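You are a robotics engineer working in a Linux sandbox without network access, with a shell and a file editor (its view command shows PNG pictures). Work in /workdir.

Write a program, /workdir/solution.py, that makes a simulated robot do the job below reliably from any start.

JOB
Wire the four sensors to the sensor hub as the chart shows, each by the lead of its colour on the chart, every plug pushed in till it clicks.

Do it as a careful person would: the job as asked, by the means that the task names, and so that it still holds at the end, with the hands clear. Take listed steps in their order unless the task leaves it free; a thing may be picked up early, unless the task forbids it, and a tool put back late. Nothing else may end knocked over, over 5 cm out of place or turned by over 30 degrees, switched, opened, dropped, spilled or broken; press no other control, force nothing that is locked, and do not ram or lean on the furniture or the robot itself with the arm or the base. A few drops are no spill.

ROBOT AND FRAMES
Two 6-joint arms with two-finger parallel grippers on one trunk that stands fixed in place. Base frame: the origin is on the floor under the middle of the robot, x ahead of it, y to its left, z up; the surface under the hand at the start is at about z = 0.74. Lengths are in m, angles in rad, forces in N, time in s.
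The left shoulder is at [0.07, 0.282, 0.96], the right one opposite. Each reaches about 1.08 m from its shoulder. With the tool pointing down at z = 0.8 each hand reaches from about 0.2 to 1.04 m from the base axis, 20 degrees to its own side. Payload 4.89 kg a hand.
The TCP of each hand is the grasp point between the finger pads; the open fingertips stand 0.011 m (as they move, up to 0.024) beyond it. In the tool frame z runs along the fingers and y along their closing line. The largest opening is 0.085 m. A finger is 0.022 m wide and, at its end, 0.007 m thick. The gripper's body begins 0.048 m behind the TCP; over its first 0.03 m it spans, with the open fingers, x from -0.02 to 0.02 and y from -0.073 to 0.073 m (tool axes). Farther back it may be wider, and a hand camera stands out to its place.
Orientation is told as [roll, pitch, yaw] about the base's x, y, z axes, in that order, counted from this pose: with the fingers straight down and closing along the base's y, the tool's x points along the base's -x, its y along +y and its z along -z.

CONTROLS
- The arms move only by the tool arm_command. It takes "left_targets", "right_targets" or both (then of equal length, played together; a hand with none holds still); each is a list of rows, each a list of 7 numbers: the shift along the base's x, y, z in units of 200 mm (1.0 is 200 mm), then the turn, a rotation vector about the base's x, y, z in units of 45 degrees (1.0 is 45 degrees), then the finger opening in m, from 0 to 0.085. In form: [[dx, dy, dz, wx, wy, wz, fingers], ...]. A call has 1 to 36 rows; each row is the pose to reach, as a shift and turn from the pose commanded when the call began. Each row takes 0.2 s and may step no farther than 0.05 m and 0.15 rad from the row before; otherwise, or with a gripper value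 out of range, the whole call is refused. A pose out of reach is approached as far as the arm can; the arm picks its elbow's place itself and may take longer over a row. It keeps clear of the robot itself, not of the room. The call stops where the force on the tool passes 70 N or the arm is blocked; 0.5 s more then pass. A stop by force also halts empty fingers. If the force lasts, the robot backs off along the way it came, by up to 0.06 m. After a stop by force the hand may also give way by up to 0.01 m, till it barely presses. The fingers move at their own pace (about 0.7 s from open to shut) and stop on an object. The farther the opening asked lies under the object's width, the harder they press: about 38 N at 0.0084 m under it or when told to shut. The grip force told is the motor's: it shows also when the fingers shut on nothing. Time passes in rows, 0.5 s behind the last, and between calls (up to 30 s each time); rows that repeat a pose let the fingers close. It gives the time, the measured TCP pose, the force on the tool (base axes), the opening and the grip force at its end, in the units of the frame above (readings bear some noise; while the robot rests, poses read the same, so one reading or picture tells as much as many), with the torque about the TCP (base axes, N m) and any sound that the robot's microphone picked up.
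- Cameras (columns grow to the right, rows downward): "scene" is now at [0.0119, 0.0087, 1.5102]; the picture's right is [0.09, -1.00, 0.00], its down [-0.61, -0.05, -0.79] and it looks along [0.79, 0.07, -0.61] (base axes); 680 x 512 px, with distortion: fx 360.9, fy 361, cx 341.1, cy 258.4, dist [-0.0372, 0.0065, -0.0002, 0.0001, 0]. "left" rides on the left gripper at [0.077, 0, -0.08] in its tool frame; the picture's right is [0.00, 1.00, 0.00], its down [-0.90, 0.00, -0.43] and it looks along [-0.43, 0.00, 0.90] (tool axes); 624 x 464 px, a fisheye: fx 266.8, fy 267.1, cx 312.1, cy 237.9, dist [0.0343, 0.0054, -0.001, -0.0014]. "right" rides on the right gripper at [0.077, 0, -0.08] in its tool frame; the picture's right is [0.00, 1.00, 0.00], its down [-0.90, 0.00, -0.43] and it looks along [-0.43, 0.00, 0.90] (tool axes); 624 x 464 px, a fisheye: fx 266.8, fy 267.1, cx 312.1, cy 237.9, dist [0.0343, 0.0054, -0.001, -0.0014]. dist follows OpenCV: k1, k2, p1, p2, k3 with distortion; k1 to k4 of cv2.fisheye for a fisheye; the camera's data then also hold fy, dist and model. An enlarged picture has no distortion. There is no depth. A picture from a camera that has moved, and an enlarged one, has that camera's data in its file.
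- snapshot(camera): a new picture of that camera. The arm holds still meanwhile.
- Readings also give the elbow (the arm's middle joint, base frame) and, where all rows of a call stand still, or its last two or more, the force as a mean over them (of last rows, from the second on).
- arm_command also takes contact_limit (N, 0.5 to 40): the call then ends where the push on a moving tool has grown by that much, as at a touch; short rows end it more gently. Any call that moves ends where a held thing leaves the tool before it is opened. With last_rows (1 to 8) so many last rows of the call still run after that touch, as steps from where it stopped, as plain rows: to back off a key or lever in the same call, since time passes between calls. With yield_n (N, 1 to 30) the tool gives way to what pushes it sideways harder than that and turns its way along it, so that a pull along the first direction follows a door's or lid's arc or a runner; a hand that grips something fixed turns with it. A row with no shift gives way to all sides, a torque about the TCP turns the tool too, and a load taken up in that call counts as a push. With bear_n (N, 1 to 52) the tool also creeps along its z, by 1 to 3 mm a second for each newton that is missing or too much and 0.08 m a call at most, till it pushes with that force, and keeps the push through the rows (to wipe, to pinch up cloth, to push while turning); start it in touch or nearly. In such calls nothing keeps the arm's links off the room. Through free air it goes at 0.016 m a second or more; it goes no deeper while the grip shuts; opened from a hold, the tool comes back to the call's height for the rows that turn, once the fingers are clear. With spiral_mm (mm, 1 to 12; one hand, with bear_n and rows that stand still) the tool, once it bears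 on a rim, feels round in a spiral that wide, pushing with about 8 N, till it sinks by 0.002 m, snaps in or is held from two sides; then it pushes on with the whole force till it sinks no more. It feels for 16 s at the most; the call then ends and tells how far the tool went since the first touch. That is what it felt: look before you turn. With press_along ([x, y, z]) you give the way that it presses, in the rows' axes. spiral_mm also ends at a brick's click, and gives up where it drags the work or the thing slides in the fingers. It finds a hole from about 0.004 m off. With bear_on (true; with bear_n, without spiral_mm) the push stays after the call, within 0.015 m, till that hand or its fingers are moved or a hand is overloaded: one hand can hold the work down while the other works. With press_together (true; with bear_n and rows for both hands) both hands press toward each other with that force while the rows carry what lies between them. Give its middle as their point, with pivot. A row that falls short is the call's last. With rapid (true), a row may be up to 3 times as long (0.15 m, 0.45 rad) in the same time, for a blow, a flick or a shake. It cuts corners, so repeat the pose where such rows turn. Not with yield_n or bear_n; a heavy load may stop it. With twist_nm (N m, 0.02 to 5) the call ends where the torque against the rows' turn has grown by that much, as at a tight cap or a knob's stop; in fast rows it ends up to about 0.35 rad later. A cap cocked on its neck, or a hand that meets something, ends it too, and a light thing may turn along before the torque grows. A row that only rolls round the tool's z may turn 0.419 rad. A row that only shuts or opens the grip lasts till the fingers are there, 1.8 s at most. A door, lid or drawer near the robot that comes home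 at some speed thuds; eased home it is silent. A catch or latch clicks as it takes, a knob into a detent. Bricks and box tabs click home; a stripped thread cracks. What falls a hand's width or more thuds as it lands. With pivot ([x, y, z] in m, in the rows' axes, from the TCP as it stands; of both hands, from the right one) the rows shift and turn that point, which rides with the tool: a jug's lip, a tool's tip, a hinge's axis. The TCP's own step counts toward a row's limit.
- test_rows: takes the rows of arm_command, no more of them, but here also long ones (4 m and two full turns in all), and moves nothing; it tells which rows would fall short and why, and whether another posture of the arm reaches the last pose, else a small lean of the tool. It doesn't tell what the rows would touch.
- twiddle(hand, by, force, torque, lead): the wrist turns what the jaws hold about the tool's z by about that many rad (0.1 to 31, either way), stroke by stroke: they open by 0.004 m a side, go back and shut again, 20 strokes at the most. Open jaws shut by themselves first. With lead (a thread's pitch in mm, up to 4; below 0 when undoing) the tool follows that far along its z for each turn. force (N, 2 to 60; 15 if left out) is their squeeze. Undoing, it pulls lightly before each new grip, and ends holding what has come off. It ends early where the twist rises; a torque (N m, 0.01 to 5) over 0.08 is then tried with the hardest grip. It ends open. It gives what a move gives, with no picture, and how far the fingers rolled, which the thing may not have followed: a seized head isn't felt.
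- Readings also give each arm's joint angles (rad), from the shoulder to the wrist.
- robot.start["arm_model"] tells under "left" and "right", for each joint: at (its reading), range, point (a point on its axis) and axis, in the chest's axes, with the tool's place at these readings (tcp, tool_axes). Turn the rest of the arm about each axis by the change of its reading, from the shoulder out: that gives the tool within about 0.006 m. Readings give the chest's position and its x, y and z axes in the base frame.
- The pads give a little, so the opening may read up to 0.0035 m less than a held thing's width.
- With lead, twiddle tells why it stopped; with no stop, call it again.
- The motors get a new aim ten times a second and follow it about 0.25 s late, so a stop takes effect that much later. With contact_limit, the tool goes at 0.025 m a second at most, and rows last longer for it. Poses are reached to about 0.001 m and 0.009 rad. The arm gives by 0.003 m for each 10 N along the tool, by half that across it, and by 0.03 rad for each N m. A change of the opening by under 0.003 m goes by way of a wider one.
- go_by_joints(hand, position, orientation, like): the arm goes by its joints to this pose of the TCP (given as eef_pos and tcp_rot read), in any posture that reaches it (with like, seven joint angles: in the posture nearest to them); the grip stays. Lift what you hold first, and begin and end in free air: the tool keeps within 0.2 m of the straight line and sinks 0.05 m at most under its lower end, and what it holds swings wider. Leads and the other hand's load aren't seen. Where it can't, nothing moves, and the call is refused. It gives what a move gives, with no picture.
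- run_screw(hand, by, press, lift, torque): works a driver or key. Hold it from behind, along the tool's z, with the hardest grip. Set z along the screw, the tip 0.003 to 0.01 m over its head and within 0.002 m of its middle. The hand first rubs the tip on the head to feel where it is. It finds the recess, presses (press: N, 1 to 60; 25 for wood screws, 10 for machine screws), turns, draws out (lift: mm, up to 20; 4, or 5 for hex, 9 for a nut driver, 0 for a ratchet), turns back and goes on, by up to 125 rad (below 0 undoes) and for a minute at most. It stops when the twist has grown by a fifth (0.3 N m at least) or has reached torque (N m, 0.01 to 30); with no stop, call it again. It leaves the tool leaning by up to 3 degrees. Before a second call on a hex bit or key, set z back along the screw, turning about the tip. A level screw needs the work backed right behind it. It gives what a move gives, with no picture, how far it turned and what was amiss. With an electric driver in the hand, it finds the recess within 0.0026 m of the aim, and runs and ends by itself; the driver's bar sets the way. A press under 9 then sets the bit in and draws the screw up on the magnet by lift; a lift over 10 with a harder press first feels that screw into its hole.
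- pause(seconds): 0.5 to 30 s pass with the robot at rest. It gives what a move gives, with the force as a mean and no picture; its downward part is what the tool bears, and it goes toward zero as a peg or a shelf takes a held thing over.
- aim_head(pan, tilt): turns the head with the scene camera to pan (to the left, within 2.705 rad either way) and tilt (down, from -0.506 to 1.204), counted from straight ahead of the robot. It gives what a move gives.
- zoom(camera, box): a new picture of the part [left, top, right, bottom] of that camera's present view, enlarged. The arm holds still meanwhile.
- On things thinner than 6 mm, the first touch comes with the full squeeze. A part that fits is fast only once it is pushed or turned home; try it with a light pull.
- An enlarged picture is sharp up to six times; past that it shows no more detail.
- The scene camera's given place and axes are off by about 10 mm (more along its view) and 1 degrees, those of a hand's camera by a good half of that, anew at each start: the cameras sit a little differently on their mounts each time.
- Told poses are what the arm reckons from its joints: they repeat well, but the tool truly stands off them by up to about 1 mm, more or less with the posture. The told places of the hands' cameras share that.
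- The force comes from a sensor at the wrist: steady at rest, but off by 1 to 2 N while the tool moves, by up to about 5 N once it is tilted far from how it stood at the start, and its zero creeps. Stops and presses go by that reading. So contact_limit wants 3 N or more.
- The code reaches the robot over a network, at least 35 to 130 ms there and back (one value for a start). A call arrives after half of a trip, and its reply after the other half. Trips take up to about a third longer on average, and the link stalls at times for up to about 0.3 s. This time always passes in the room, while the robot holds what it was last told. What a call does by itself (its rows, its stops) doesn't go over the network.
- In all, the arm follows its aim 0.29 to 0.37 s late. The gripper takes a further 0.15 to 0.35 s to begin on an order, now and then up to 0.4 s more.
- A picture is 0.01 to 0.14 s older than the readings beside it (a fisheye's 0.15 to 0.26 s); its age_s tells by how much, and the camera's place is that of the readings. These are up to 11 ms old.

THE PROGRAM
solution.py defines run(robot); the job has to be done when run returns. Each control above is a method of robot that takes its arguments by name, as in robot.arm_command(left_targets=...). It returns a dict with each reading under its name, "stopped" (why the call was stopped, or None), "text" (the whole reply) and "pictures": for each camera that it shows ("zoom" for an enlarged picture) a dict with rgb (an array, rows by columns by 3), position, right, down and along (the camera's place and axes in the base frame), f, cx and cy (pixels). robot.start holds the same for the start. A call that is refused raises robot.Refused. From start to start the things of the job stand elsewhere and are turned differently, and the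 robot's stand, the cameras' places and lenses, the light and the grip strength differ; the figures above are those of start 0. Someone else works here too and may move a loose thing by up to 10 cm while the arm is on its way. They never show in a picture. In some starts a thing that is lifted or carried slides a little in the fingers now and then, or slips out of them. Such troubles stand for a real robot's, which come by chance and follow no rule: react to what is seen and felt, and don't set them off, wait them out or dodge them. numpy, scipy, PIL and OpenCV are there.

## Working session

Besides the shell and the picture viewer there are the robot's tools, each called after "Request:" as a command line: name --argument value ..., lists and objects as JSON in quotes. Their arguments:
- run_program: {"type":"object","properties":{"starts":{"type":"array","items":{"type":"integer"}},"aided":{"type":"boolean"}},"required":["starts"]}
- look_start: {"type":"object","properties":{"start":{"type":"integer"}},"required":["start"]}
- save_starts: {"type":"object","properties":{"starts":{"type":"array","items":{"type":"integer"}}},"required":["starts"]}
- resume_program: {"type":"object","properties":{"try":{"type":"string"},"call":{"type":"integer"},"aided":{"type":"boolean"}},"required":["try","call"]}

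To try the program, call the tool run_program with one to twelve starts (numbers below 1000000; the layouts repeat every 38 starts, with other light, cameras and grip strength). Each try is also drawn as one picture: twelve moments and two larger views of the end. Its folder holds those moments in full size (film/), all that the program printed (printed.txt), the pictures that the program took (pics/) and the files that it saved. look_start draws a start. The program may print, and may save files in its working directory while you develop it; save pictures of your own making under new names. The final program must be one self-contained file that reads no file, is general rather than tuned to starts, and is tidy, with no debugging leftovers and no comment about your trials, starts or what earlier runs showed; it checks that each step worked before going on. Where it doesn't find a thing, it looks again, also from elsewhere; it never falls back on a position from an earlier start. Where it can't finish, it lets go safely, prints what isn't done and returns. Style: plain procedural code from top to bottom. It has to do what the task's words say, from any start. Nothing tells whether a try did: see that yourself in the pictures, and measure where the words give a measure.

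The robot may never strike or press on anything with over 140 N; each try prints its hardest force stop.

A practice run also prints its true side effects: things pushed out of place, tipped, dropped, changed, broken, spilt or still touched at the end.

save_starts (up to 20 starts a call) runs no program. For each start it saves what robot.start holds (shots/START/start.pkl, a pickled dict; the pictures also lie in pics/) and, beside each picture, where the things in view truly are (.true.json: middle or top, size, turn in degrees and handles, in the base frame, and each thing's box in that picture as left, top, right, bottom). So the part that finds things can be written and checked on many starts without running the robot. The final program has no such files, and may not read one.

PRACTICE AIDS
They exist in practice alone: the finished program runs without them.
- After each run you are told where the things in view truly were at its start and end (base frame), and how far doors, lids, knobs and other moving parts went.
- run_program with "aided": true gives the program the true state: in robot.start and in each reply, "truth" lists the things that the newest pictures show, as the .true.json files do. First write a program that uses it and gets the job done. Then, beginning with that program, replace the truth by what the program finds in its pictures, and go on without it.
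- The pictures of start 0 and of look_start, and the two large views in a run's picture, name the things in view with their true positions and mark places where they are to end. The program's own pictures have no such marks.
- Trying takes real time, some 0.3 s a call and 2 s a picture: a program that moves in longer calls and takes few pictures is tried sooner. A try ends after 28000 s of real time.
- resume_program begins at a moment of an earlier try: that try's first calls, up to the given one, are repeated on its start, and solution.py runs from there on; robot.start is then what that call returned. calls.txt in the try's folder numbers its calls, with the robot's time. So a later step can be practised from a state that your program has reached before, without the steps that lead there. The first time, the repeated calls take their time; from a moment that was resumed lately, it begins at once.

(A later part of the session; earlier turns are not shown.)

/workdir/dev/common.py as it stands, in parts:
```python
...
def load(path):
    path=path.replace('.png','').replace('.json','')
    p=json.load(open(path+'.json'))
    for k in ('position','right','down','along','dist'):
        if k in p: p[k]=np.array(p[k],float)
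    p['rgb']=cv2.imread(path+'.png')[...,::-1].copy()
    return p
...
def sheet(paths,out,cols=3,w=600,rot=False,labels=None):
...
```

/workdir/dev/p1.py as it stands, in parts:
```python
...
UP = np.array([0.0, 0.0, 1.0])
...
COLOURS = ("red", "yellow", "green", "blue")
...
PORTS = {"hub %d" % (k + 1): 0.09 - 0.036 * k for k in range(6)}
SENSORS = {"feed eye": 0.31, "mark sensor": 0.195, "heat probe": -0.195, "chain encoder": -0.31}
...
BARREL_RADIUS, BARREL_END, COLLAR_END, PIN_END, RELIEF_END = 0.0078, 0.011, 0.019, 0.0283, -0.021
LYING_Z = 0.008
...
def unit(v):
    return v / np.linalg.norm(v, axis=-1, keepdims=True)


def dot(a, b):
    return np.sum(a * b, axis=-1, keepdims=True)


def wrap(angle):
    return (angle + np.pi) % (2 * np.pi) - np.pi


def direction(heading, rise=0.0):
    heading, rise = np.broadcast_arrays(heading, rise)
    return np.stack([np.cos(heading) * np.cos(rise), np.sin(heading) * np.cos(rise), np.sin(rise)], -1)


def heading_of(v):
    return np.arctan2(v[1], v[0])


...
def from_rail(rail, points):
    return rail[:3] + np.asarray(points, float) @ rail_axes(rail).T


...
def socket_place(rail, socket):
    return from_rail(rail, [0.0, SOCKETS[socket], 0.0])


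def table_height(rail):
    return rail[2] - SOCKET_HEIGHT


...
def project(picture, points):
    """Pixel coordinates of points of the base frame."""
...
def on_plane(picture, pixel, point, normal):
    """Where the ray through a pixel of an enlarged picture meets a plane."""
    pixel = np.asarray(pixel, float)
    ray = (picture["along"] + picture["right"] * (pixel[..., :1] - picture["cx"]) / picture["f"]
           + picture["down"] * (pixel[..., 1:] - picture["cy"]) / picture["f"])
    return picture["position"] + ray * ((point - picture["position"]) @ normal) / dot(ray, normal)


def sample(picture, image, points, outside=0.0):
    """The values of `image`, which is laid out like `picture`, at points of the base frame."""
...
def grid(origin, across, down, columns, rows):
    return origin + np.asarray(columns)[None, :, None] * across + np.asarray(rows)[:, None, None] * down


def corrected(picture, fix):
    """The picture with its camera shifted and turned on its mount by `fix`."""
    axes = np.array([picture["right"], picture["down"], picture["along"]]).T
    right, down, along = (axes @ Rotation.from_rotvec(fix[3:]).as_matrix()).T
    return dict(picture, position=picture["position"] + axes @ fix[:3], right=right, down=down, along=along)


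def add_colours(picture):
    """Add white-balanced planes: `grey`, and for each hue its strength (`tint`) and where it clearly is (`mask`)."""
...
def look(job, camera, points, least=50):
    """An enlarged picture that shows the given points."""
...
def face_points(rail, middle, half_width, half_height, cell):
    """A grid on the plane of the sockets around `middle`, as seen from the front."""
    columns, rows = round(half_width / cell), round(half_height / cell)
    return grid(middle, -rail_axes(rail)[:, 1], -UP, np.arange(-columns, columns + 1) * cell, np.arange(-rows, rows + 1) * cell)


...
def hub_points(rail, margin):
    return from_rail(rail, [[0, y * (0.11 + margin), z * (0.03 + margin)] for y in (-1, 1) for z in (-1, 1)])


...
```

View /workdir/v/a.png

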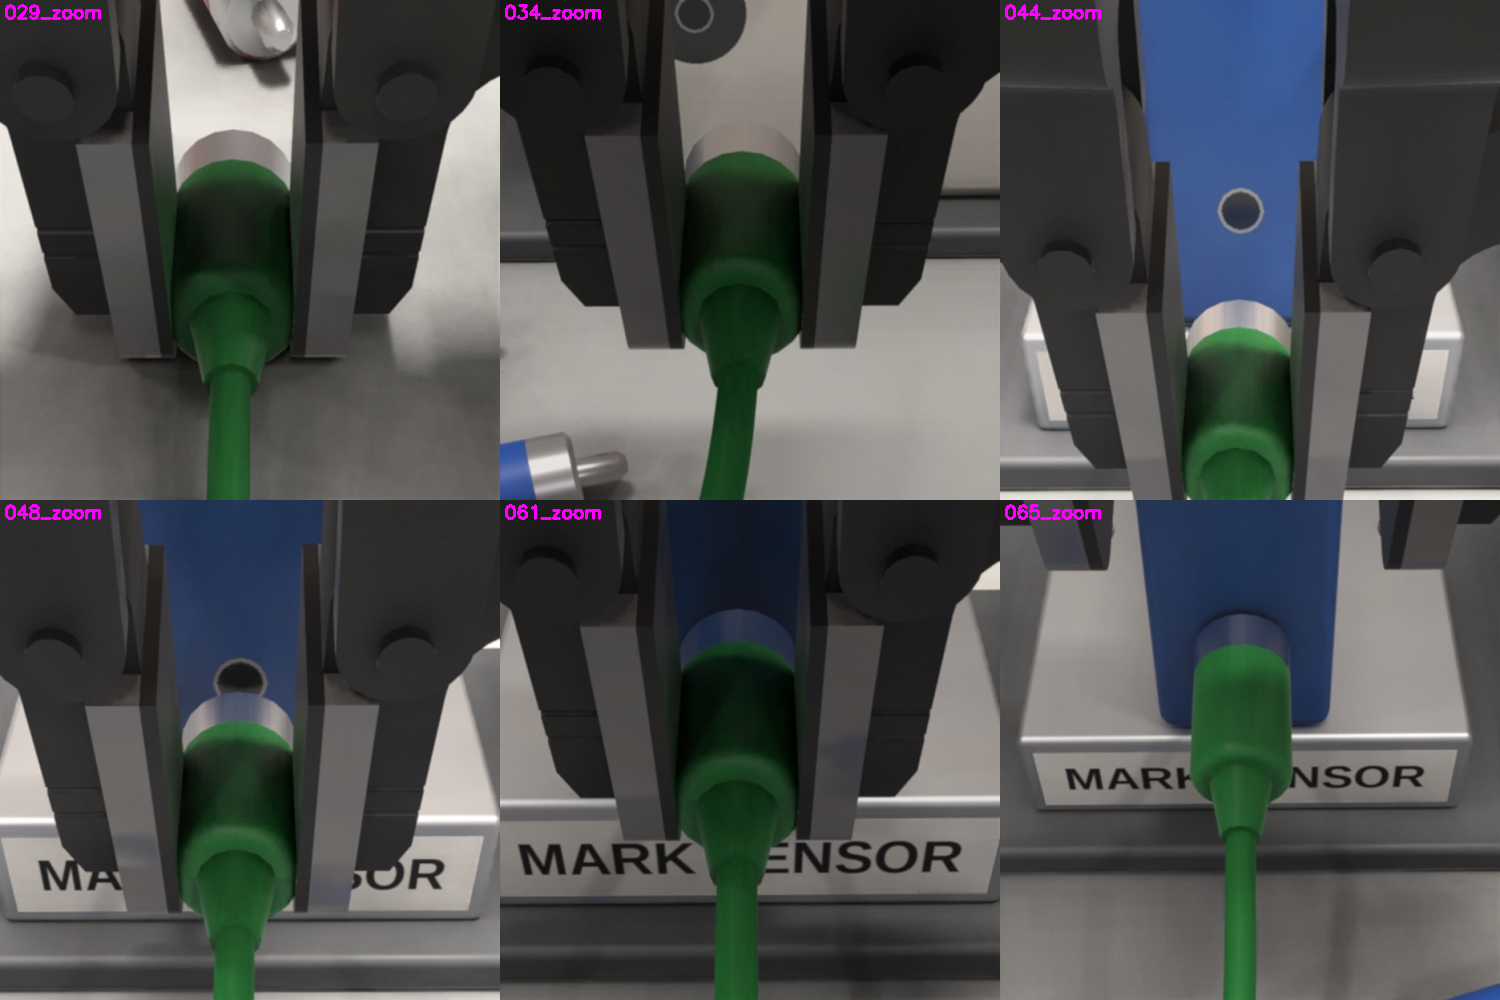

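View /workdir/v/b.png

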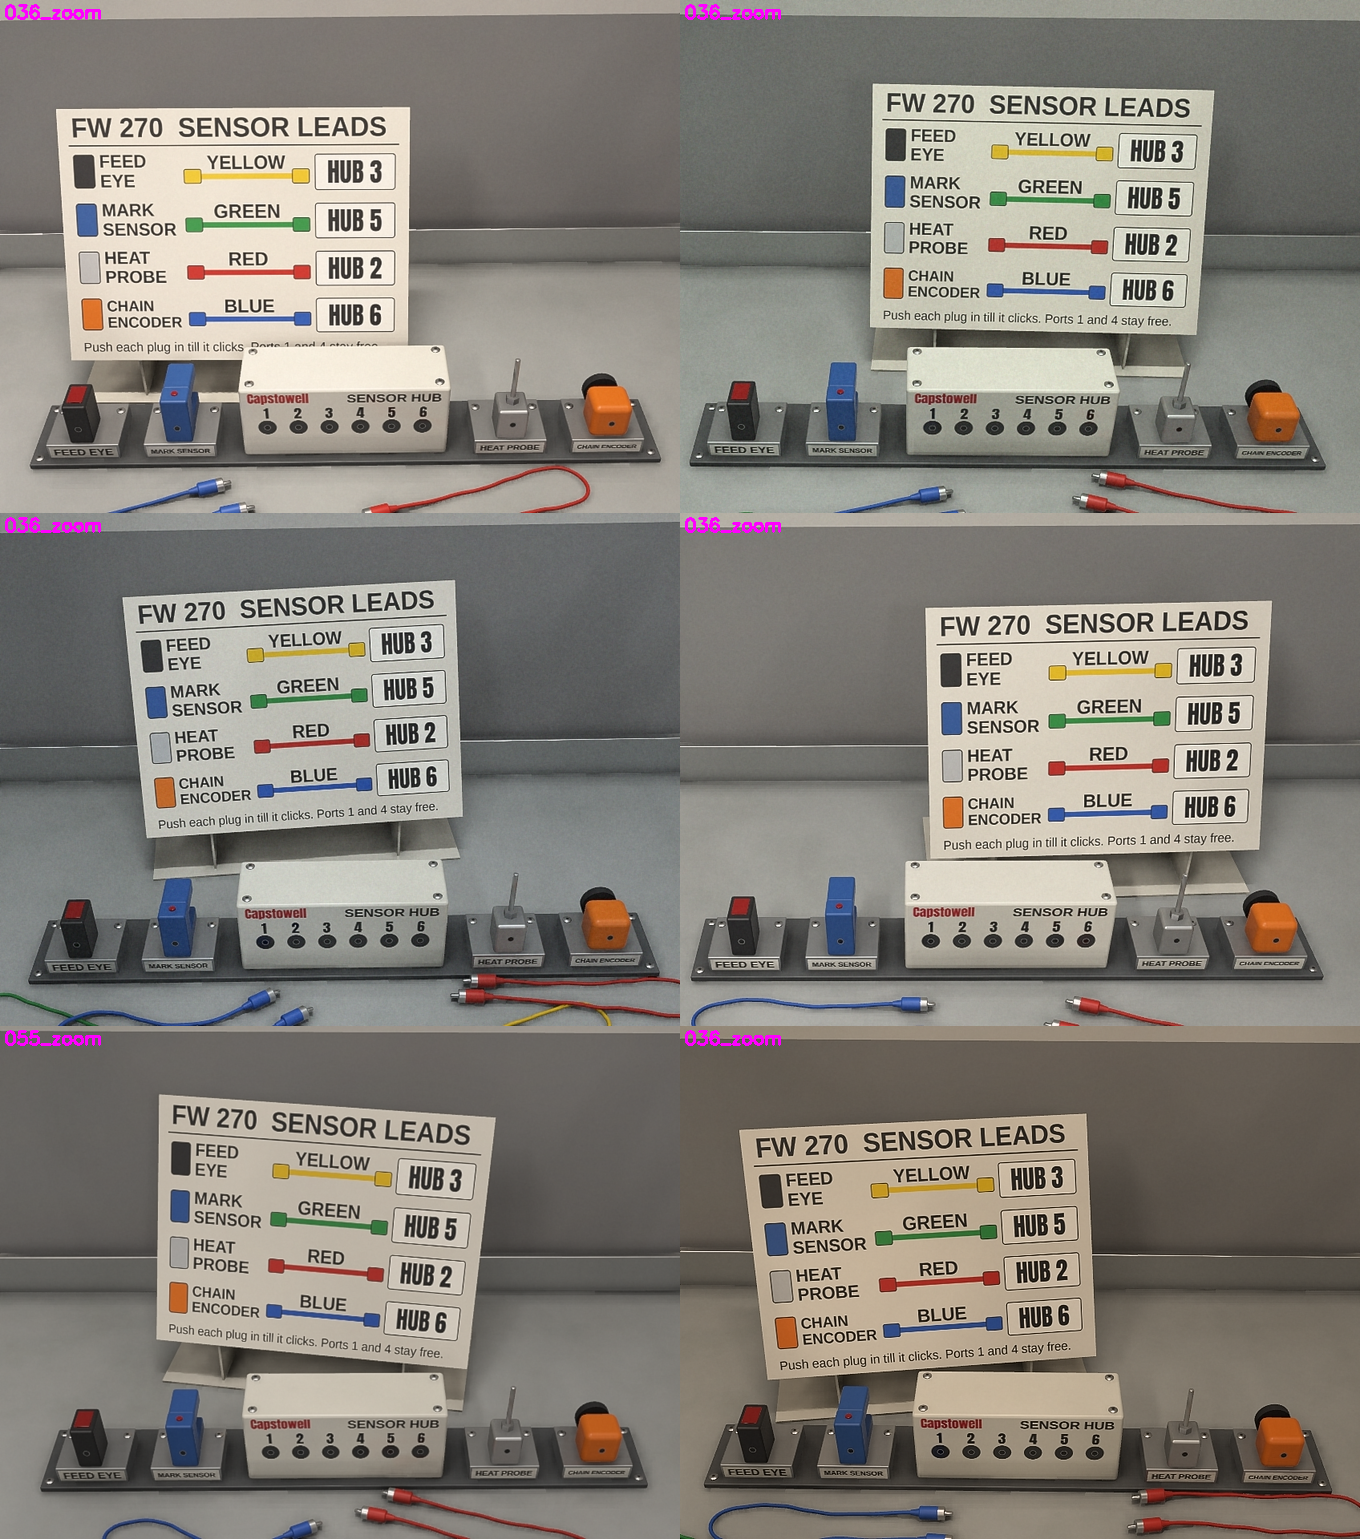

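```bash
cd /workdir && cat > dev/p2.py <<'E'


# ---------------------------------------------------------------------------------------------------- the chart

def find_bars(picture, rail):
    """The two ends of each lead drawn on the chart, as pixels, by colour."""
    bars = {}
    for colour in COLOURS:
        mask = cv2.morphologyEx(picture["mask"][colour].astype(np.uint8), cv2.MORPH_CLOSE, np.ones((5, 7), np.uint8))
        count, labels, stats, middles = cv2.connectedComponentsWithStats(mask)
        for k in sorted(range(1, count), key=lambda k: stats[k, cv2.CC_STAT_AREA]):
            if stats[k, cv2.CC_STAT_WIDTH] < 50 or on_plane(picture, middles[k], rail[:3], direction(rail[3]))[2] < rail[2] + 0.05:
                continue
            pixels = np.argwhere(labels == k)[:, ::-1] - middles[k]
            along = np.linalg.svd(pixels, full_matrices=False)[2][0]
            along *= np.sign(along[0])
            lengths, widths = pixels @ along, pixels @ [-along[1], along[0]]
            if 5 < np.ptp(lengths) / (np.ptp(widths) + 1) < 13:
                bars[colour] = middles[k] + np.outer([lengths.min(), lengths.max()], along)
    return bars


def last_glyph(patch):
    """The rightmost dark character of a grey patch, scaled to a standard size, and its aspect; or None."""
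    paper, ink = np.percentile(patch, (80, 2))
    count, _, stats, _ = cv2.connectedComponentsWithStats((patch < (paper + ink) / 2).astype(np.uint8))
    inner = [box for box in stats[1:, :4] if box[3] > 0.3 * len(patch) and box[2] > 0.15 * box[3] and min(box[:2]) > 0
             and box[0] + box[2] < patch.shape[1] and box[1] + box[3] < len(patch)]
    if not inner or paper < 1.3 * ink:
        return None
    x, y, width, height = max(inner, key=lambda box: box[0])
    glyph = cv2.resize(patch[y:y + height, x:x + width], (14, 24), interpolation=cv2.INTER_AREA)
    return unit((glyph - glyph.mean()).ravel()), width / height


def read_chart(job):
    """For each colour of lead the hub port and the sensor that the chart gives it, or None.

    A sensor is known by the colour of its symbol, and a port's number by its likeness to the numbers on the hub."""
    rail = job["rail"]["scene"]
    picture = look(job, "scene", from_rail(rail, [[0.1, y, z] for y in (-0.42, 0.42) for z in (0.0, 0.32)]))
    bars = find_bars(picture, rail)
    if len(bars) < len(COLOURS):
        return None
    ends = np.concatenate(list(bars.values()))
    ends = on_plane(picture, ends, from_rail(rail, [0.13, 0, 0]), direction(rail[3]))
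    picture = look(job, "scene", np.concatenate([ends + 1.25 * (ends - ends.reshape(-1, 2, 3)[:, ::-1].reshape(-1, 3)) * k
                                                 + [0, 0, 0.035 * m] for k in (0.8,) for m in (-1, 1)]))
    return decode_chart(picture, look(job, "scene", hub_points(rail, 0.005)), rail)


def decode_chart(picture, hub_picture, rail):
    bars = find_bars(picture, rail)
    if len(bars) < len(COLOURS):
        return None
    order = sorted(bars, key=lambda colour: bars[colour][0, 1])
    flat_ends = np.array([[x, 130.0 * row + 70] for row in range(len(order)) for x in (330, 670)])
    mapping = cv2.findHomography(np.concatenate([bars[colour] for colour in order]), flat_ends)[0]
    grey, blue, orange = (cv2.warpPerspective(plane, mapping, (940, 540)) for plane in
                          (picture["grey"], picture["mask"]["blue"], picture["mask"]["orange"]))
    numbers = [last_glyph(sample(hub_picture, hub_picture["grey"],
                                 face_points(rail, socket_place(rail, port) + 0.0215 * UP, 0.013, 0.0125, 0.0003))) for port in PORTS]
    glyphs = [last_glyph(grey[130 * row + 15:130 * row + 105, 700:895]) for row in range(len(order))]
    if any(glyph is None for glyph in numbers + glyphs):
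        return None
    likeness = np.array([[shape @ other - 0.3 * abs(np.log(aspect / other_aspect)) for other, other_aspect in numbers] for shape, aspect in glyphs])
    symbols = []
    for row in range(len(order)):
        inside = np.s_[130 * row + 45:130 * row + 80, 45:75]
        darkness = 1 - np.median(grey[inside]) / np.percentile(grey[130 * row:130 * row + 130], 75)
        colourful = blue[inside].mean() + orange[inside].mean()
        symbols.append([darkness - colourful, blue[inside].mean(), 1 - darkness - colourful, orange[inside].mean()])
    ports, sensors = (linear_sum_assignment(np.array(scores), maximize=True)[1] for scores in (likeness, symbols))
    if DEBUG: print(likeness.round(2), np.round(symbols, 2)); cv2.imwrite('v/flat.png', grey)
    if np.any(likeness.argmax(1) != ports) or likeness.max(1).min() < 0.4 or np.any(np.argmax(symbols, 1) != sensors):
        return None
    return {colour: (list(PORTS)[port], list(SENSORS)[sensor]) for colour, port, sensor in zip(order, ports, sensors)}
E
cat > dev/t3.py <<'E'
import sys,pickle; sys.path.insert(0,'dev')
from common import *
exec(open('dev/p1.py').read()); exec(open('dev/p2.py').read()); DEBUG=True
np.set_printoptions(precision=4,suppress=True)
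for k in (0,4,9,24,33,15):
    d='runs/008_start%d/'%k
    job=pickle.load(open(d+'job.pkl','rb'))
    fs=sorted(glob.glob(d+'pics/*zoom.png'))
    fx=job['fix']['scene']
    p=add_colours(corrected(load(fs[-7]),fx)); hub=add_colours(corrected(load(fs[0] if k!=33 else fs[-19]),fx))
    print(k,decode_chart(p,hub,job['rail']['scene']))
E
python dev/t3.py
```

```text
[[ 0.38  0.43  0.98  0.29  0.5   0.42]
 [-0.01  0.15  0.53  0.3   0.98  0.56]
 [ 0.18  0.98  0.48  0.06  0.11  0.1 ]
 [-0.15  0.09  0.41  0.26  0.49  0.95]] [[ 0.7   0.    0.3   0.  ]
 [-0.5   1.   -0.5   0.  ]
 [ 0.15  0.    0.85  0.  ]
 [-0.56  0.   -0.44  1.  ]]
0 {'yellow': ('hub 3', 'feed eye'), 'green': ('hub 5', 'mark sensor'), 'red': ('hub 2', 'heat probe'), 'blue': ('hub 6', 'chain encoder')}
[[ 0.37  0.45  0.98  0.31  0.52  0.42]
 [-0.02  0.18  0.57  0.3   0.95  0.56]
 [ 0.2   0.99  0.44  0.    0.13  0.07]
 [-0.12  0.14  0.42  0.33  0.56  0.99]] [[ 0.71  0.    0.29  0.  ]
 [-0.48  1.   -0.52  0.  ]
 [ 0.14  0.    0.86  0.  ]
 [-0.58  0.   -0.42  1.  ]]
4 {'yellow': ('hub 3', 'feed eye'), 'green': ('hub 5', 'mark sensor'), 'red': ('hub 2', 'heat probe'), 'blue': ('hub 6', 'chain encoder')}
[[ 0.4   0.49  0.98  0.32  0.5   0.44]
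 [-0.02  0.16  0.54  0.25  0.98  0.55]
 [ 0.22  0.99  0.47  0.06  0.12  0.12]
 [-0.09  0.14  0.46  0.36  0.46  0.97]] [[ 0.72  0.    0.28  0.  ]
 [-0.49  1.   -0.51  0.  ]
 [ 0.13  0.    0.87  0.  ]
 [-0.6   0.   -0.4   1.  ]]
9 {'yellow': ('hub 3', 'feed eye'), 'green': ('hub 5', 'mark sensor'), 'red': ('hub 2', 'heat probe'), 'blue': ('hub 6', 'chain encoder')}
[[ 0.35  0.46  0.96  0.31  0.48  0.43]
 [-0.02  0.17  0.53  0.33  0.98  0.57]
 [ 0.18  0.99  0.52  0.07  0.14  0.09]
 [-0.2   0.12  0.42  0.35  0.54  0.99]] [[ 0.72  0.    0.28  0.  ]
 [-0.49  1.   -0.51  0.  ]
 [ 0.13  0.    0.87  0.  ]
 [-0.58  0.   -0.42  1.  ]]
24 {'yellow': ('hub 3', 'feed eye'), 'green': ('hub 5', 'mark sensor'), 'red': ('hub 2', 'heat probe'), 'blue': ('hub 6', 'chain encoder')}
[[ 0.37  0.45  0.97  0.37  0.53  0.41]
 [-0.04  0.15  0.5   0.29  0.98  0.58]
 [ 0.13  0.97  0.47  0.04  0.13  0.06]
 [-0.16  0.1   0.4   0.35  0.55  0.98]] [[ 0.73  0.    0.27  0.  ]
 [-0.48  1.   -0.52  0.  ]
 [ 0.12  0.    0.88  0.  ]
 [-0.59  0.   -0.41  1.  ]]
33 {'yellow': ('hub 3', 'feed eye'), 'green': ('hub 5', 'mark sensor'), 'red': ('hub 2', 'heat probe'), 'blue': ('hub 6', 'chain encoder')}
[[ 0.37  0.51  0.98  0.32  0.51  0.42]
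 [-0.    0.15  0.54  0.28  0.98  0.53]
 [ 0.16  0.96  0.44  0.06  0.13  0.13]
 [-0.18  0.1   0.44  0.3   0.59  0.99]] [[ 0.72  0.    0.28  0.  ]
 [-0.48  1.   -0.52  0.  ]
 [ 0.15  0.    0.85  0.  ]
 [-0.55  0.   -0.45  1.  ]]
15 {'yellow': ('hub 3', 'feed eye'), 'green': ('hub 5', 'mark sensor'), 'red': ('hub 2', 'heat probe'), 'blue': ('hub 6', 'chain encoder')}[ WARN:0@0.423] global loadsave.cpp:1063 imwrite_ Unsupported depth image for selected encoder is fallbacked to CV_8U.
```

```bash
cd /workdir && cat > dev/p2.py <<'E'


# ---------------------------------------------------------------------------------------------------- the chart

def find_bars(picture, rail):
    """The two ends of each lead drawn on the chart, as pixels, by colour."""
    bars = {}
    for colour in COLOURS:
        mask = cv2.morphologyEx(picture["mask"][colour].astype(np.uint8), cv2.MORPH_CLOSE, np.ones((5, 7), np.uint8))
        count, labels, stats, middles = cv2.connectedComponentsWithStats(mask)
        for k in sorted(range(1, count), key=lambda k: stats[k, cv2.CC_STAT_AREA]):
            if stats[k, cv2.CC_STAT_WIDTH] < 50 or on_plane(picture, middles[k], rail[:3], direction(rail[3]))[2] < rail[2] + 0.05:
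                continue
            pixels = np.argwhere(labels == k)[:, ::-1] - middles[k]
            along = np.linalg.svd(pixels, full_matrices=False)[2][0]
            along *= np.sign(along[0])
            lengths, widths = pixels @ along, pixels @ [-along[1], along[0]]
            if 5 < np.ptp(lengths) / (np.ptp(widths) + 1) < 13:
                bars[colour] = middles[k] + np.outer([lengths.min(), lengths.max()], along)
    return bars


def last_glyph(patch):
    """The rightmost dark character of a grey patch, scaled to a standard size, and its aspect; or None."""
    paper, ink = np.percentile(patch, (80, 2))
    stats = cv2.connectedComponentsWithStats((patch < (paper + ink) / 2).astype(np.uint8))[2]
    inner = [box for box in stats[1:, :4] if box[3] > 0.3 * len(patch) and box[2] > 0.15 * box[3] and min(box[:2]) > 0
             and box[0] + box[2] < patch.shape[1] and box[1] + box[3] < len(patch)]
    if not inner or paper < 1.3 * ink:
        return None
    x, y, width, height = max(inner, key=lambda box: box[0])
    glyph = cv2.resize(patch[y:y + height, x:x + width], (14, 24), interpolation=cv2.INTER_AREA)
    return unit((glyph - glyph.mean()).ravel()), width / height


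def read_chart(picture, hub_picture, rail):
    """For each colour of lead the hub port and the sensor that the chart gives it, or None.

    A sensor is known by the colour of its symbol, and a port's number by its likeness to the numbers on the hub."""
    bars = find_bars(picture, rail)
    if len(bars) < len(COLOURS):
        return None
    order = sorted(bars, key=lambda colour: bars[colour][0, 1])
    flat_ends = np.array([[x, 130.0 * row + 70] for row in range(len(order)) for x in (330, 670)])
    mapping = cv2.findHomography(np.concatenate([bars[colour] for colour in order]), flat_ends)[0]
    if mapping is None:
        return None
    grey, blue, orange = (cv2.warpPerspective(plane, mapping, (940, 540))
                          for plane in (picture["grey"], picture["mask"]["blue"], picture["mask"]["orange"]))
    places = [face_points(rail, socket_place(rail, port) + 0.0215 * UP, 0.013, 0.0125, 0.0003) for port in PORTS]
    numbers = [last_glyph(sample(hub_picture, hub_picture["grey"], points)) for points in places]
    glyphs = [last_glyph(grey[130 * row + 15:130 * row + 105, 700:895]) for row in range(len(order))]
    if any(glyph is None for glyph in numbers + glyphs):
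        return None
    likeness = np.array([[shape @ other - 0.3 * abs(np.log(aspect / other_aspect)) for other, other_aspect in numbers]
                         for shape, aspect in glyphs])
    symbols = []  # for each row, how well its symbol suits the black, blue, grey and orange sensor
    for row in range(len(order)):
        inside = np.s_[130 * row + 45:130 * row + 80, 45:75]
        darkness = 1 - np.median(grey[inside]) / (np.percentile(grey[130 * row:130 * row + 130], 75) + 1)
        colourful = blue[inside].mean() + orange[inside].mean()
        symbols.append([darkness - colourful, blue[inside].mean(), 1 - darkness - colourful, orange[inside].mean()])
    ports, sensors = likeness.argmax(1), np.argmax(symbols, 1)
    if likeness.max(1).min() < 0.7 or len(set(ports)) < len(order) or len(set(sensors)) < len(order):
        return None
    return {colour: (list(PORTS)[port], list(SENSORS)[sensor]) for colour, port, sensor in zip(order, ports, sensors)}


# ---------------------------------------------------------------------------------------------------- seeing plugs

def on_plug(picture, middle, axis, places):
    """Points of a plug, given as lengths along its axis, toward the camera and to the side."""
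    sight = picture["position"] - middle
    facing = unit(sight - dot(sight, axis) * axis)
    frame = np.stack(np.broadcast_arrays(axis, facing, np.cross(axis, facing)), -2)
    return middle[..., None, :] + places @ frame


def round_plug(lengths, radius, degrees):
    return np.array([[t, radius * np.cos(a), radius * np.sin(a)] for t in lengths for a in np.radians(degrees)])


def plug_score(picture, colour, middle, axis):
    """How much the picture looks like a plug of that colour at each given pose: near 1 for a clear one."""
    others = np.max([picture["mask"][other] for other in COLOURS if other != colour], axis=0)
    image = cv2.GaussianBlur(picture["mask"][colour] + 0.45 * others, (0, 0), 1.0)
    barrel, relief, beside, behind, collar = (
        sample(picture, image, on_plug(picture, middle, axis, places), 0.45).mean(-1) for places in (
            round_plug((-0.008, -0.004, 0.0, 0.004, 0.009), BARREL_RADIUS, (-50, -17, 17, 50)),
            round_plug((-0.014, -0.017, -0.02), 0.003, (-40, 40)),
            round_plug((-0.008, -0.003, 0.003, 0.008), 0.0102, (-90, 90)),
            round_plug((-0.018, -0.022), 0.008, (-90, 90)),
            round_plug((0.0135, 0.017), BARREL_RADIUS, (-50, 0, 50))))
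    return 1.3 * barrel + 0.3 * relief - 0.5 * beside - 0.2 * behind - 0.5 * collar - 0.6


def find_plugs(picture, colour, middle, half_size, height):
    """The plugs of a colour that lie at about that height in a rectangle around `middle`: (score, middle, axis)."""
    xs, ys = (np.arange(-half, half, 0.001) for half in half_size)
    points = grid(np.r_[middle[:2], height], np.array([1.0, 0, 0]), np.array([0, 1.0, 0]), xs, ys)
    density = cv2.GaussianBlur(sample(picture, picture["mask"][colour], points), (0, 0), 5.0)
    tops = (density == cv2.dilate(density, np.ones((13, 13), np.uint8))) & (density > 0.52)
    found = []
    for place in points[tops][np.argsort(-density[tops])][:8]:
        heading, score = 0.0, 0.0
        for shifts, turns in ((np.arange(-3, 4) * 0.003, np.arange(-12, 12) * np.pi / 12), (np.arange(-3, 4) * 0.0008, np.arange(-4, 5) * 0.04)):
            x, y, turn = (v.ravel() for v in np.meshgrid(shifts, shifts, heading + turns))
            places = place + np.stack([x, y, 0 * x], -1)
            scores = plug_score(picture, colour, places, direction(turn))
            place, heading, score = places[scores.argmax()], turn[scores.argmax()], scores.max()
        if score > 0.45:
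            found.append((score, place, direction(heading)))
    return distinct(found)


def distinct(plugs):
    """The best of every group of findings that lie on the same spot."""
    kept = []
    for plug in sorted(plugs, key=lambda plug: -plug[0]):
        if all(np.linalg.norm(plug[1] - other[1]) > 0.012 for other in kept):
            kept.append(plug)
    return kept


def plug_outline(picture, middle, axis):
    """Points on the outline of a plug's coloured part, and the directions in which they face."""
    sight = unit(picture["position"] - middle)
    rear = 1.0 if sight @ axis > 0 else -1.0
    sides = round_plug(np.linspace(-0.008, 0.009, 7), BARREL_RADIUS, (-90, 90))
    relief = np.concatenate([round_plug([t], radius, (-90, 90)) for t, radius in ((-0.02, 0.0031), (-0.018, 0.0034), (-0.016, 0.0038))])
    front = round_plug([BARREL_END], BARREL_RADIUS, np.linspace(-70, 70, 13))
    back = round_plug([0.002 - BARREL_END], BARREL_RADIUS - 0.002, (-80, -70, -60, -50, 50, 60, 70, 80)) * [1, rear, 1]
    tangents = [sides * 0 + [1, 0, 0], relief * 0 + [1, 0, 0], np.cross([1, 0, 0], front), np.cross([1, 0, 0], back)]
    points = on_plug(picture, middle, axis, np.concatenate([sides, relief, front, back]))
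    normals = unit(np.cross(on_plug(picture, middle, axis, np.concatenate(tangents)) - middle, points - picture["position"]))
    normals *= np.sign(dot(normals, points - middle))
    points[-len(back):] += 0.002 * normals[-len(back):]
    return points, normals


def fit_plug(picture, colour, middle, axis, doubts, frame=np.eye(3)):
    """Move a plug's pose till its outline lies on the picture's edges.  Gives the pose and the share of it that fits.

    `doubts` tells how far the pose may be off: along the axes of `frame`, then in turns about them."""
    def pose(x):
        return middle + frame @ (x[:3] * doubts[:3]), Rotation.from_rotvec(frame @ (x[3:] * doubts[3:])).apply(axis)

    x = np.zeros(6)
    for reach in (0.003, 0.002, 0.0012, 0.0012):
        points, normals = plug_outline(picture, *pose(x))
        steps = np.arange(-reach - 0.0004, reach + 0.0004, 0.0001)
        profiles = sample(picture, picture["tint"][colour], points[:, None] + normals[:, None] * steps[:, None])
        profiles = cv2.blur(profiles, (3, 1))
        drops = (profiles[:, :-8] - profiles[:, 8:]) / (profiles.max(1, keepdims=True) + 0.25 * profiles.max() + 1)
        strongest = drops.max(1, keepdims=True)
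        near = np.abs(np.arange(drops.shape[1]) - drops.argmax(1)[:, None]) < 7
        share = np.maximum(drops - 0.6 * strongest, 0) * near + 1e-9
        edges = points + normals * (share @ steps[4:-4] / share.sum(1))[:, None]
        weights = np.clip(3 * (strongest[:, 0] - 0.1), 0, 1)

        def misses(x):
            points, normals = plug_outline(picture, *pose(x))
            return dot(points - edges, normals)[:, 0]

        def residuals(x):
            scaled = misses(x) / (reach / 6)
            return np.r_[weights * scaled / (1 + scaled ** 2) ** 0.35, x]

        x = least_squares(residuals, x, diff_step=None, max_nfev=12, ftol=1e-3).x
    return *pose(x), np.mean(weights * (np.abs(misses(x)) < 0.0005))
E
cat > dev/t4.py <<'E'
import sys,pickle,time; sys.path.insert(0,'dev')
from common import *
exec(open('dev/p1.py').read()); exec(open('dev/p2.py').read())
np.set_printoptions(precision=1,suppress=True,linewidth=200)
def truth(k):
    T=json.load(open(glob.glob('shots/%d/pics/*scene*.true.json'%k)[0]))['things']
    return [(t['name'].split()[0],np.array(t['centre']),np.radians(t['yaw']+90)) for t in T if 'plug' in t['name']]
def err(T,c,m,a):
    cen=m+0.0037*a
    t=min([t for t in T if t[0]==c],key=lambda t:np.linalg.norm(t[1]-cen))
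    return np.r_[(cen-t[1])*1000,np.degrees(wrap(2*(heading_of(a)-t[2]))/2)]
def draw(p,m,a,im):
    pts,n=plug_outline(p,m,a)
    for q in project(p,pts): cv2.circle(im,tuple(int(v*16) for v in q),20,(255,0,255),-1,16,4)
if __name__=='__main__':
  ims=[]
  for k in (0,4,9,24,33,15):
    d='runs/008_start%d/'%k
    job=pickle.load(open(d+'job.pkl','rb')); T=truth(k); rail=job['rail']['scene']
    fs=sorted(glob.glob(d+'pics/*zoom.png'))
    ps=[add_colours(corrected(load(f),job['fix']['scene'])) for f in fs[-6:-4]]
    t0=time.time()
    print(k)
    for c in COLOURS:
        f=distinct(sum([find_plugs(p,c,from_rail(rail,[-0.15,0,0]),(0.14,0.55),table_height(rail)+LYING_Z) for p in ps],[]))
        print('  ',c,[(round(float(s),2),err(T,c,m,a)) for s,m,a in f])
    print('  t',time.time()-t0)
    for f,h,c,t in zip(fs[-4:],['left']*2+['right']*2,['blue']*2+['yellow']*2,[T[-1]]*2+[T[1]]*2):
        c=t[0]
        p=add_colours(corrected(load(f),job['fix'][h])); im=p['rgb'][...,::-1].copy()
        for s,m,a in find_plugs(p,c,t[1],(0.06,0.06),table_height(job['rail'][h])+LYING_Z):
            t0=time.time()
            m2,a2,q=fit_plug(p,c,m,a,np.array([0.003,0.003,0.002,0.08,0.08,0.1]))
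            print('     ',h,round(float(s),2),err(T,c,m,a),err(T,c,m2,a2),'rise %.1f q %.2f t %.2f'%(np.degrees(a2[2]),q,time.time()-t0)); draw(p,m2,a2,im)
        ims.append(im)
  sheet(ims[:8],'v/a.png',4,450,True)
E
python dev/t4.py | sed 's/array//g'
```

```text
0
   red [(0.93, ([ 0.9,  0.3, -0.8,  0.6])), (0.92, ([ 0.9,  0.6, -0.8, -1.7]))]
   yellow [(0.95, ([  1.7,   0.5,  -0.8, -19.4])), (0.93, ([ 0.5,  1.3, -0.8,  0.9]))]
   green [(0.88, ([ 0.8,  2.7, -0.8,  1. ])), (0.85, ([ 0.8,  1.9, -0.8, -3. ]))]
   blue [(0.91, ([ 1.8,  2.9, -0.8,  1.6])), (0.9, ([ 0.5,  1.9, -0.8,  1. ]))]
  t 0.47523999214172363
      left 1.0 [ 0.9 -0.3 -1.1 -0.7] [ 0.7 -0.1 -2.6 -0.3] rise 0.7 q 0.87 t 0.06
      left 1.0 [-0.  -1.4 -1.1  1. ] [-0.6 -1.8 -3.1  1.6] rise 2.5 q 0.81 t 0.06
      left 1.0 [ 0.3 -0.5 -1.1 -0.7] [ 0.7 -0.2 -1.2 -0.4] rise 0.3 q 0.98 t 0.05
      left 0.94 [ 0.8 -1.2 -1.1  1. ] [-0.4 -1.9 -2.   1.2] rise 0.8 q 0.88 t 0.06
      right 1.0 [ -0.5   0.7  -0.4 -19.4] [ -1.2   1.1  -0.9 -19.1] rise 2.4 q 0.76 t 0.06
      right 1.0 [-1.3  1.5 -0.4 -1.4] [-1.4  1.2  0.2 -0.8] rise 1.6 q 0.82 t 0.05
      right 1.0 [-1.3  1.7 -0.4 -1.4] [-1.3  1.2  1.  -0.8] rise 0.8 q 0.98 t 0.05
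      right 0.82 [  0.5   1.7  -0.4 -19.4] [ -1.2   2.2  -1.1 -17.6] rise 1.6 q 0.60 t 0.07
4
   red [(0.91, ([-0.1, -2. , -1.3, -1.6])), (0.91, ([ 0.8, -1.5, -1.3, -1.3]))]
   yellow [(0.94, ([ 0.4, -1.6, -1.3,  1.9])), (0.92, ([ 0.5, -1.6, -1.3, -0.7]))]
   green [(0.88, ([ 0.5, -1.6, -1.3,  0.7])), (0.86, ([ 1.1, -0.3, -1.3,  0.9]))]
   blue [(0.92, ([ 0.5, -1.7, -1.3, -0.3])), (0.91, ([ 1.4, -1.5, -1.3,  2. ]))]
  t 0.39133524894714355
      left 1.0 [-1.2 -0.6 -0.  -0.3] [-1.5 -1.1 -1.4  0.2] rise 1.5 q 0.86 t 0.05
      left 1.0 [-0.4 -1.2 -0.  -0.3] [-0.7 -0.7 -0.5 -0.1] rise 1.2 q 0.92 t 0.06
      left 1.0 [-1.2 -1.6 -0.  -0.3] [-1.1 -1.4  0.3 -0. ] rise 0.7 q 0.86 t 0.05
      left 1.0 [-0.2 -2.4 -0.  -0.3] [-0.5 -1.1  0.9 -0.2] rise 0.9 q 0.97 t 0.06
      right 1.0 [ 0.7 -1.5 -2.6 -0.4] [ 0.  -1.  -3.6  0.7] rise 2.4 q 0.82 t 0.06
      right 1.0 [-0.1 -1.5 -2.6  1.6] [ 0.3 -1.6 -1.9  0.1] rise 0.3 q 0.89 t 0.05
      right 1.0 [ 0.7 -1.1 -2.6 -0.4] [ 0.5 -0.5 -2.7  0.8] rise 1.6 q 0.92 t 0.05
      right 1.0 [-0.1 -1.3 -2.6  1.6] [ 0.6 -1.3 -1.6  0.2] rise 0.7 q 0.99 t 0.05
9
   red [(0.81, ([ 1.6, -1.4, -1.1,  2. ])), (0.81, ([ 1.4, -0.4, -1.1,  0.7]))]
   yellow [(0.95, ([ 1.6, -1.2, -1.1, -4.4])), (0.94, ([ 0.7, -1.3, -1.1,  0.3]))]
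   green [(0.83, ([ 1.8, -0.1, -1.1,  0.9])), (0.8, ([ 0.8,  0. , -1.1, -1.4]))]
   blue [(0.93, ([ 1.5, -0.7, -1.1,  1.6])), (0.92, ([ 0.7, -0.7, -1.1,  0.6]))]
  t 0.45618724822998047
      left 1.0 [-0.  -2.1  0.3 -0.7] [-0.2 -2.8 -2.1  1.3] rise 3.7 q 0.73 t 0.08
      left 1.0 [-0.2 -1.9  0.3 -1.7] [-0.1 -2.  -0.9 -0.3] rise 2.8 q 0.78 t 0.06
      left 1.0 [ 1.1 -3.   0.3  0.6] [ 0.7 -2.4  0.3 -0.4] rise 1.0 q 0.94 t 0.05
      left 0.84 [ 0.6 -2.7  0.3 -0.7] [ 0.8 -3.  -0.5  0.5] rise 0.5 q 0.69 t 0.05
      right 1.0 [-1.2  0.3 -2.6 -4.4] [-1.6 -0.1 -3.2 -4.8] rise 1.6 q 0.78 t 0.05
      right 1.0 [-1.9  0.1 -2.6  0.3] [-1.4 -0.5 -2.6  0.2] rise 0.4 q 0.81 t 0.06
      right 1.0 [-1.3 -1.1 -2.6  0.3] [-1.4 -0.5 -1.5  0.3] rise 0.4 q 0.96 t 0.06
      right 0.84 [-1.8 -0.1 -2.6 -4.4] [-1.9  0.9 -3.3 -4.7] rise 0.9 q 0.75 t 0.06
24
   red [(0.93, ([ 1.3, -0.1, -1.1, -1.6])), (0.91, ([ 2.3,  0.1, -1.1, -2.6]))]
   yellow [(0.95, ([ 0.9,  0.7, -1.1, -2.4])), (0.9, ([ 2.5, -0.1, -1.1, -2.6]))]
   green [(0.9, ([ 1.1,  0.8, -1.1,  1. ])), (0.88, ([ 1.3,  1. , -1.1,  1. ]))]
   blue [(0.92, ([ 1.4,  1.3, -1.1,  1. ])), (0.91, ([ 3.2,  1.3, -1.1,  1. ]))]
  t 0.4495675563812256
      left 1.0 [ 0.1 -0.3 -0.9 -1.3] [ 0.5 -0.  -0.6 -0.4] rise 0.4 q 0.95 t 0.06
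      left 1.0 [ 0.  -0.3 -0.9  1. ] [-0.5 -0.3 -1.6  0. ] rise 1.9 q 0.87 t 0.05
      left 1.0 [-0.1 -0.7 -0.9 -1.3] [ 0.4 -0.4 -0.4 -0.2] rise 0.3 q 0.98 t 0.05
      left 0.9 [ 0.  -0.7 -0.9  1. ] [-0.4 -0.4 -0.6 -0.2] rise 0.8 q 0.92 t 0.05
      right 1.0 [ 1.9 -0.3 -1.3 -0.3] [ 1.2  0.3 -0.1  0.3] rise 1.7 q 0.85 t 0.06
      right 1.0 [ 2.7  0.9 -1.3 -0.3] [ 1.4  0.7 -0.1  0.4] rise 0.9 q 0.98 t 0.06
33
   red [(0.94, ([ 1. , -0.1, -1.1, 17.7])), (0.91, ([ 2.3, -1.1, -1.1, -6.1]))]
   yellow [(0.96, ([ 1.7, -0.1, -1.1,  1.3])), (0.95, ([ 1.7, -0.7, -2.1, 15.7]))]
   green [(0.86, ([ 1. ,  0. , -1.1, -1.6])), (0.86, ([ 1.9,  0.8, -1.1,  0.7]))]
   blue [(0.94, ([ 1.6, -0.4, -1.1,  1.7])), (0.93, ([ 1.6,  0.6, -1.1,  1.7]))]
  t 0.41303157806396484
      left 1.0 [ 0.6 -1.1 -0.6 -0.6] [ 0.7 -0.9 -1.2  0.2] rise 1.8 q 0.91 t 0.05
      left 1.0 [ 0.4 -2.1 -0.6 -0.6] [-0.  -2.3 -2.6  0.6] rise 2.2 q 0.82 t 0.06
      left 1.0 [ 0.8 -1.5 -0.6 -0.6] [ 0.9 -1.2 -0.2  0.1] rise 0.9 q 0.98 t 0.05
      left 0.87 [ 0.7 -1.7 -0.6  1.7] [ 0.4 -2.5 -1.   0.3] rise 1.0 q 0.89 t 0.05
      right 1.0 [ 0.2  0.4 -2.5 15.7] [-0.2  0.6 -2.2 16.3] rise 3.8 q 0.82 t 0.06
      right 1.0 [ 0.8  1.2 -1.5 -1. ] [ 0.1  0.8 -0.4 -0. ] rise 1.4 q 0.91 t 0.06
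      right 1.0 [-0.2  0.6 -1.5  1.3] [ 0.1  0.9 -0.2 -0. ] rise 0.2 q 0.98 t 0.06
      right 0.83 [ 2.  -0.4 -2.5 15.7] [ 0.3  0.7 -1.1 16.4] rise 2.2 q 0.81 t 0.07
15
   red [(0.93, ([ 1. , -0.6, -0.3,  0.2])), (0.93, ([ 0.8, -0.4, -0.3,  2.2]))]
   yellow [(0.93, ([ 0.8, -0.2, -0.3, -1.8])), (0.93, ([ -0.4,   0.6,  -0.3, -12.3]))]
   green [(0.84, ([ 1. , -0.3, -0.3, -2.9])), (0.82, ([ 1.4,  0. , -1.3, 62.6]))]
   blue [(0.92, ([ 1. ,  0.5, -0.3, -1.9])), (0.91, ([ 1.3, -0.5, -0.3, -1.3]))]
  t 0.4720337390899658
      left 1.0 [ 0.9 -1.3  1.1 -1.3] [ 1.3 -0.8  0.5 -0.4] rise 1.0 q 0.91 t 0.05
      left 1.0 [ 0.9 -0.5  1.1  0.4] [ 1.  -0.3 -0.1  1. ] rise 1.8 q 0.84 t 0.05
      left 1.0 [ 1.5 -0.1  1.1  0.4] [ 0.9 -0.8  0.5  0.8] rise 0.7 q 0.92 t 0.05
      left 1.0 [ 0.9 -1.5  1.1 -1.3] [ 1.1 -1.4  1.  -0.5] rise 0.5 q 0.97 t 0.05
      right 1.0 [-0.7  0.4 -1.8 -0.6] [-0.7 -0.1 -1.6 -0. ] rise 0.9 q 0.83 t 0.05
      right 1.0 [ -0.7  -0.6  -1.8 -14.6] [ -1.3  -0.   -2.2 -14.2] rise 1.7 q 0.78 t 0.05
      right 1.0 [-0.7 -0.2 -1.8 -0.6] [-0.7  0.3 -0.7  0.1] rise 0.8 q 0.98 t 0.06
      right 0.84 [ -1.8   0.4  -1.8 -12.3] [ -1.4   1.   -2.1 -14. ] rise 1.1 q 0.79 t 0.05
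```

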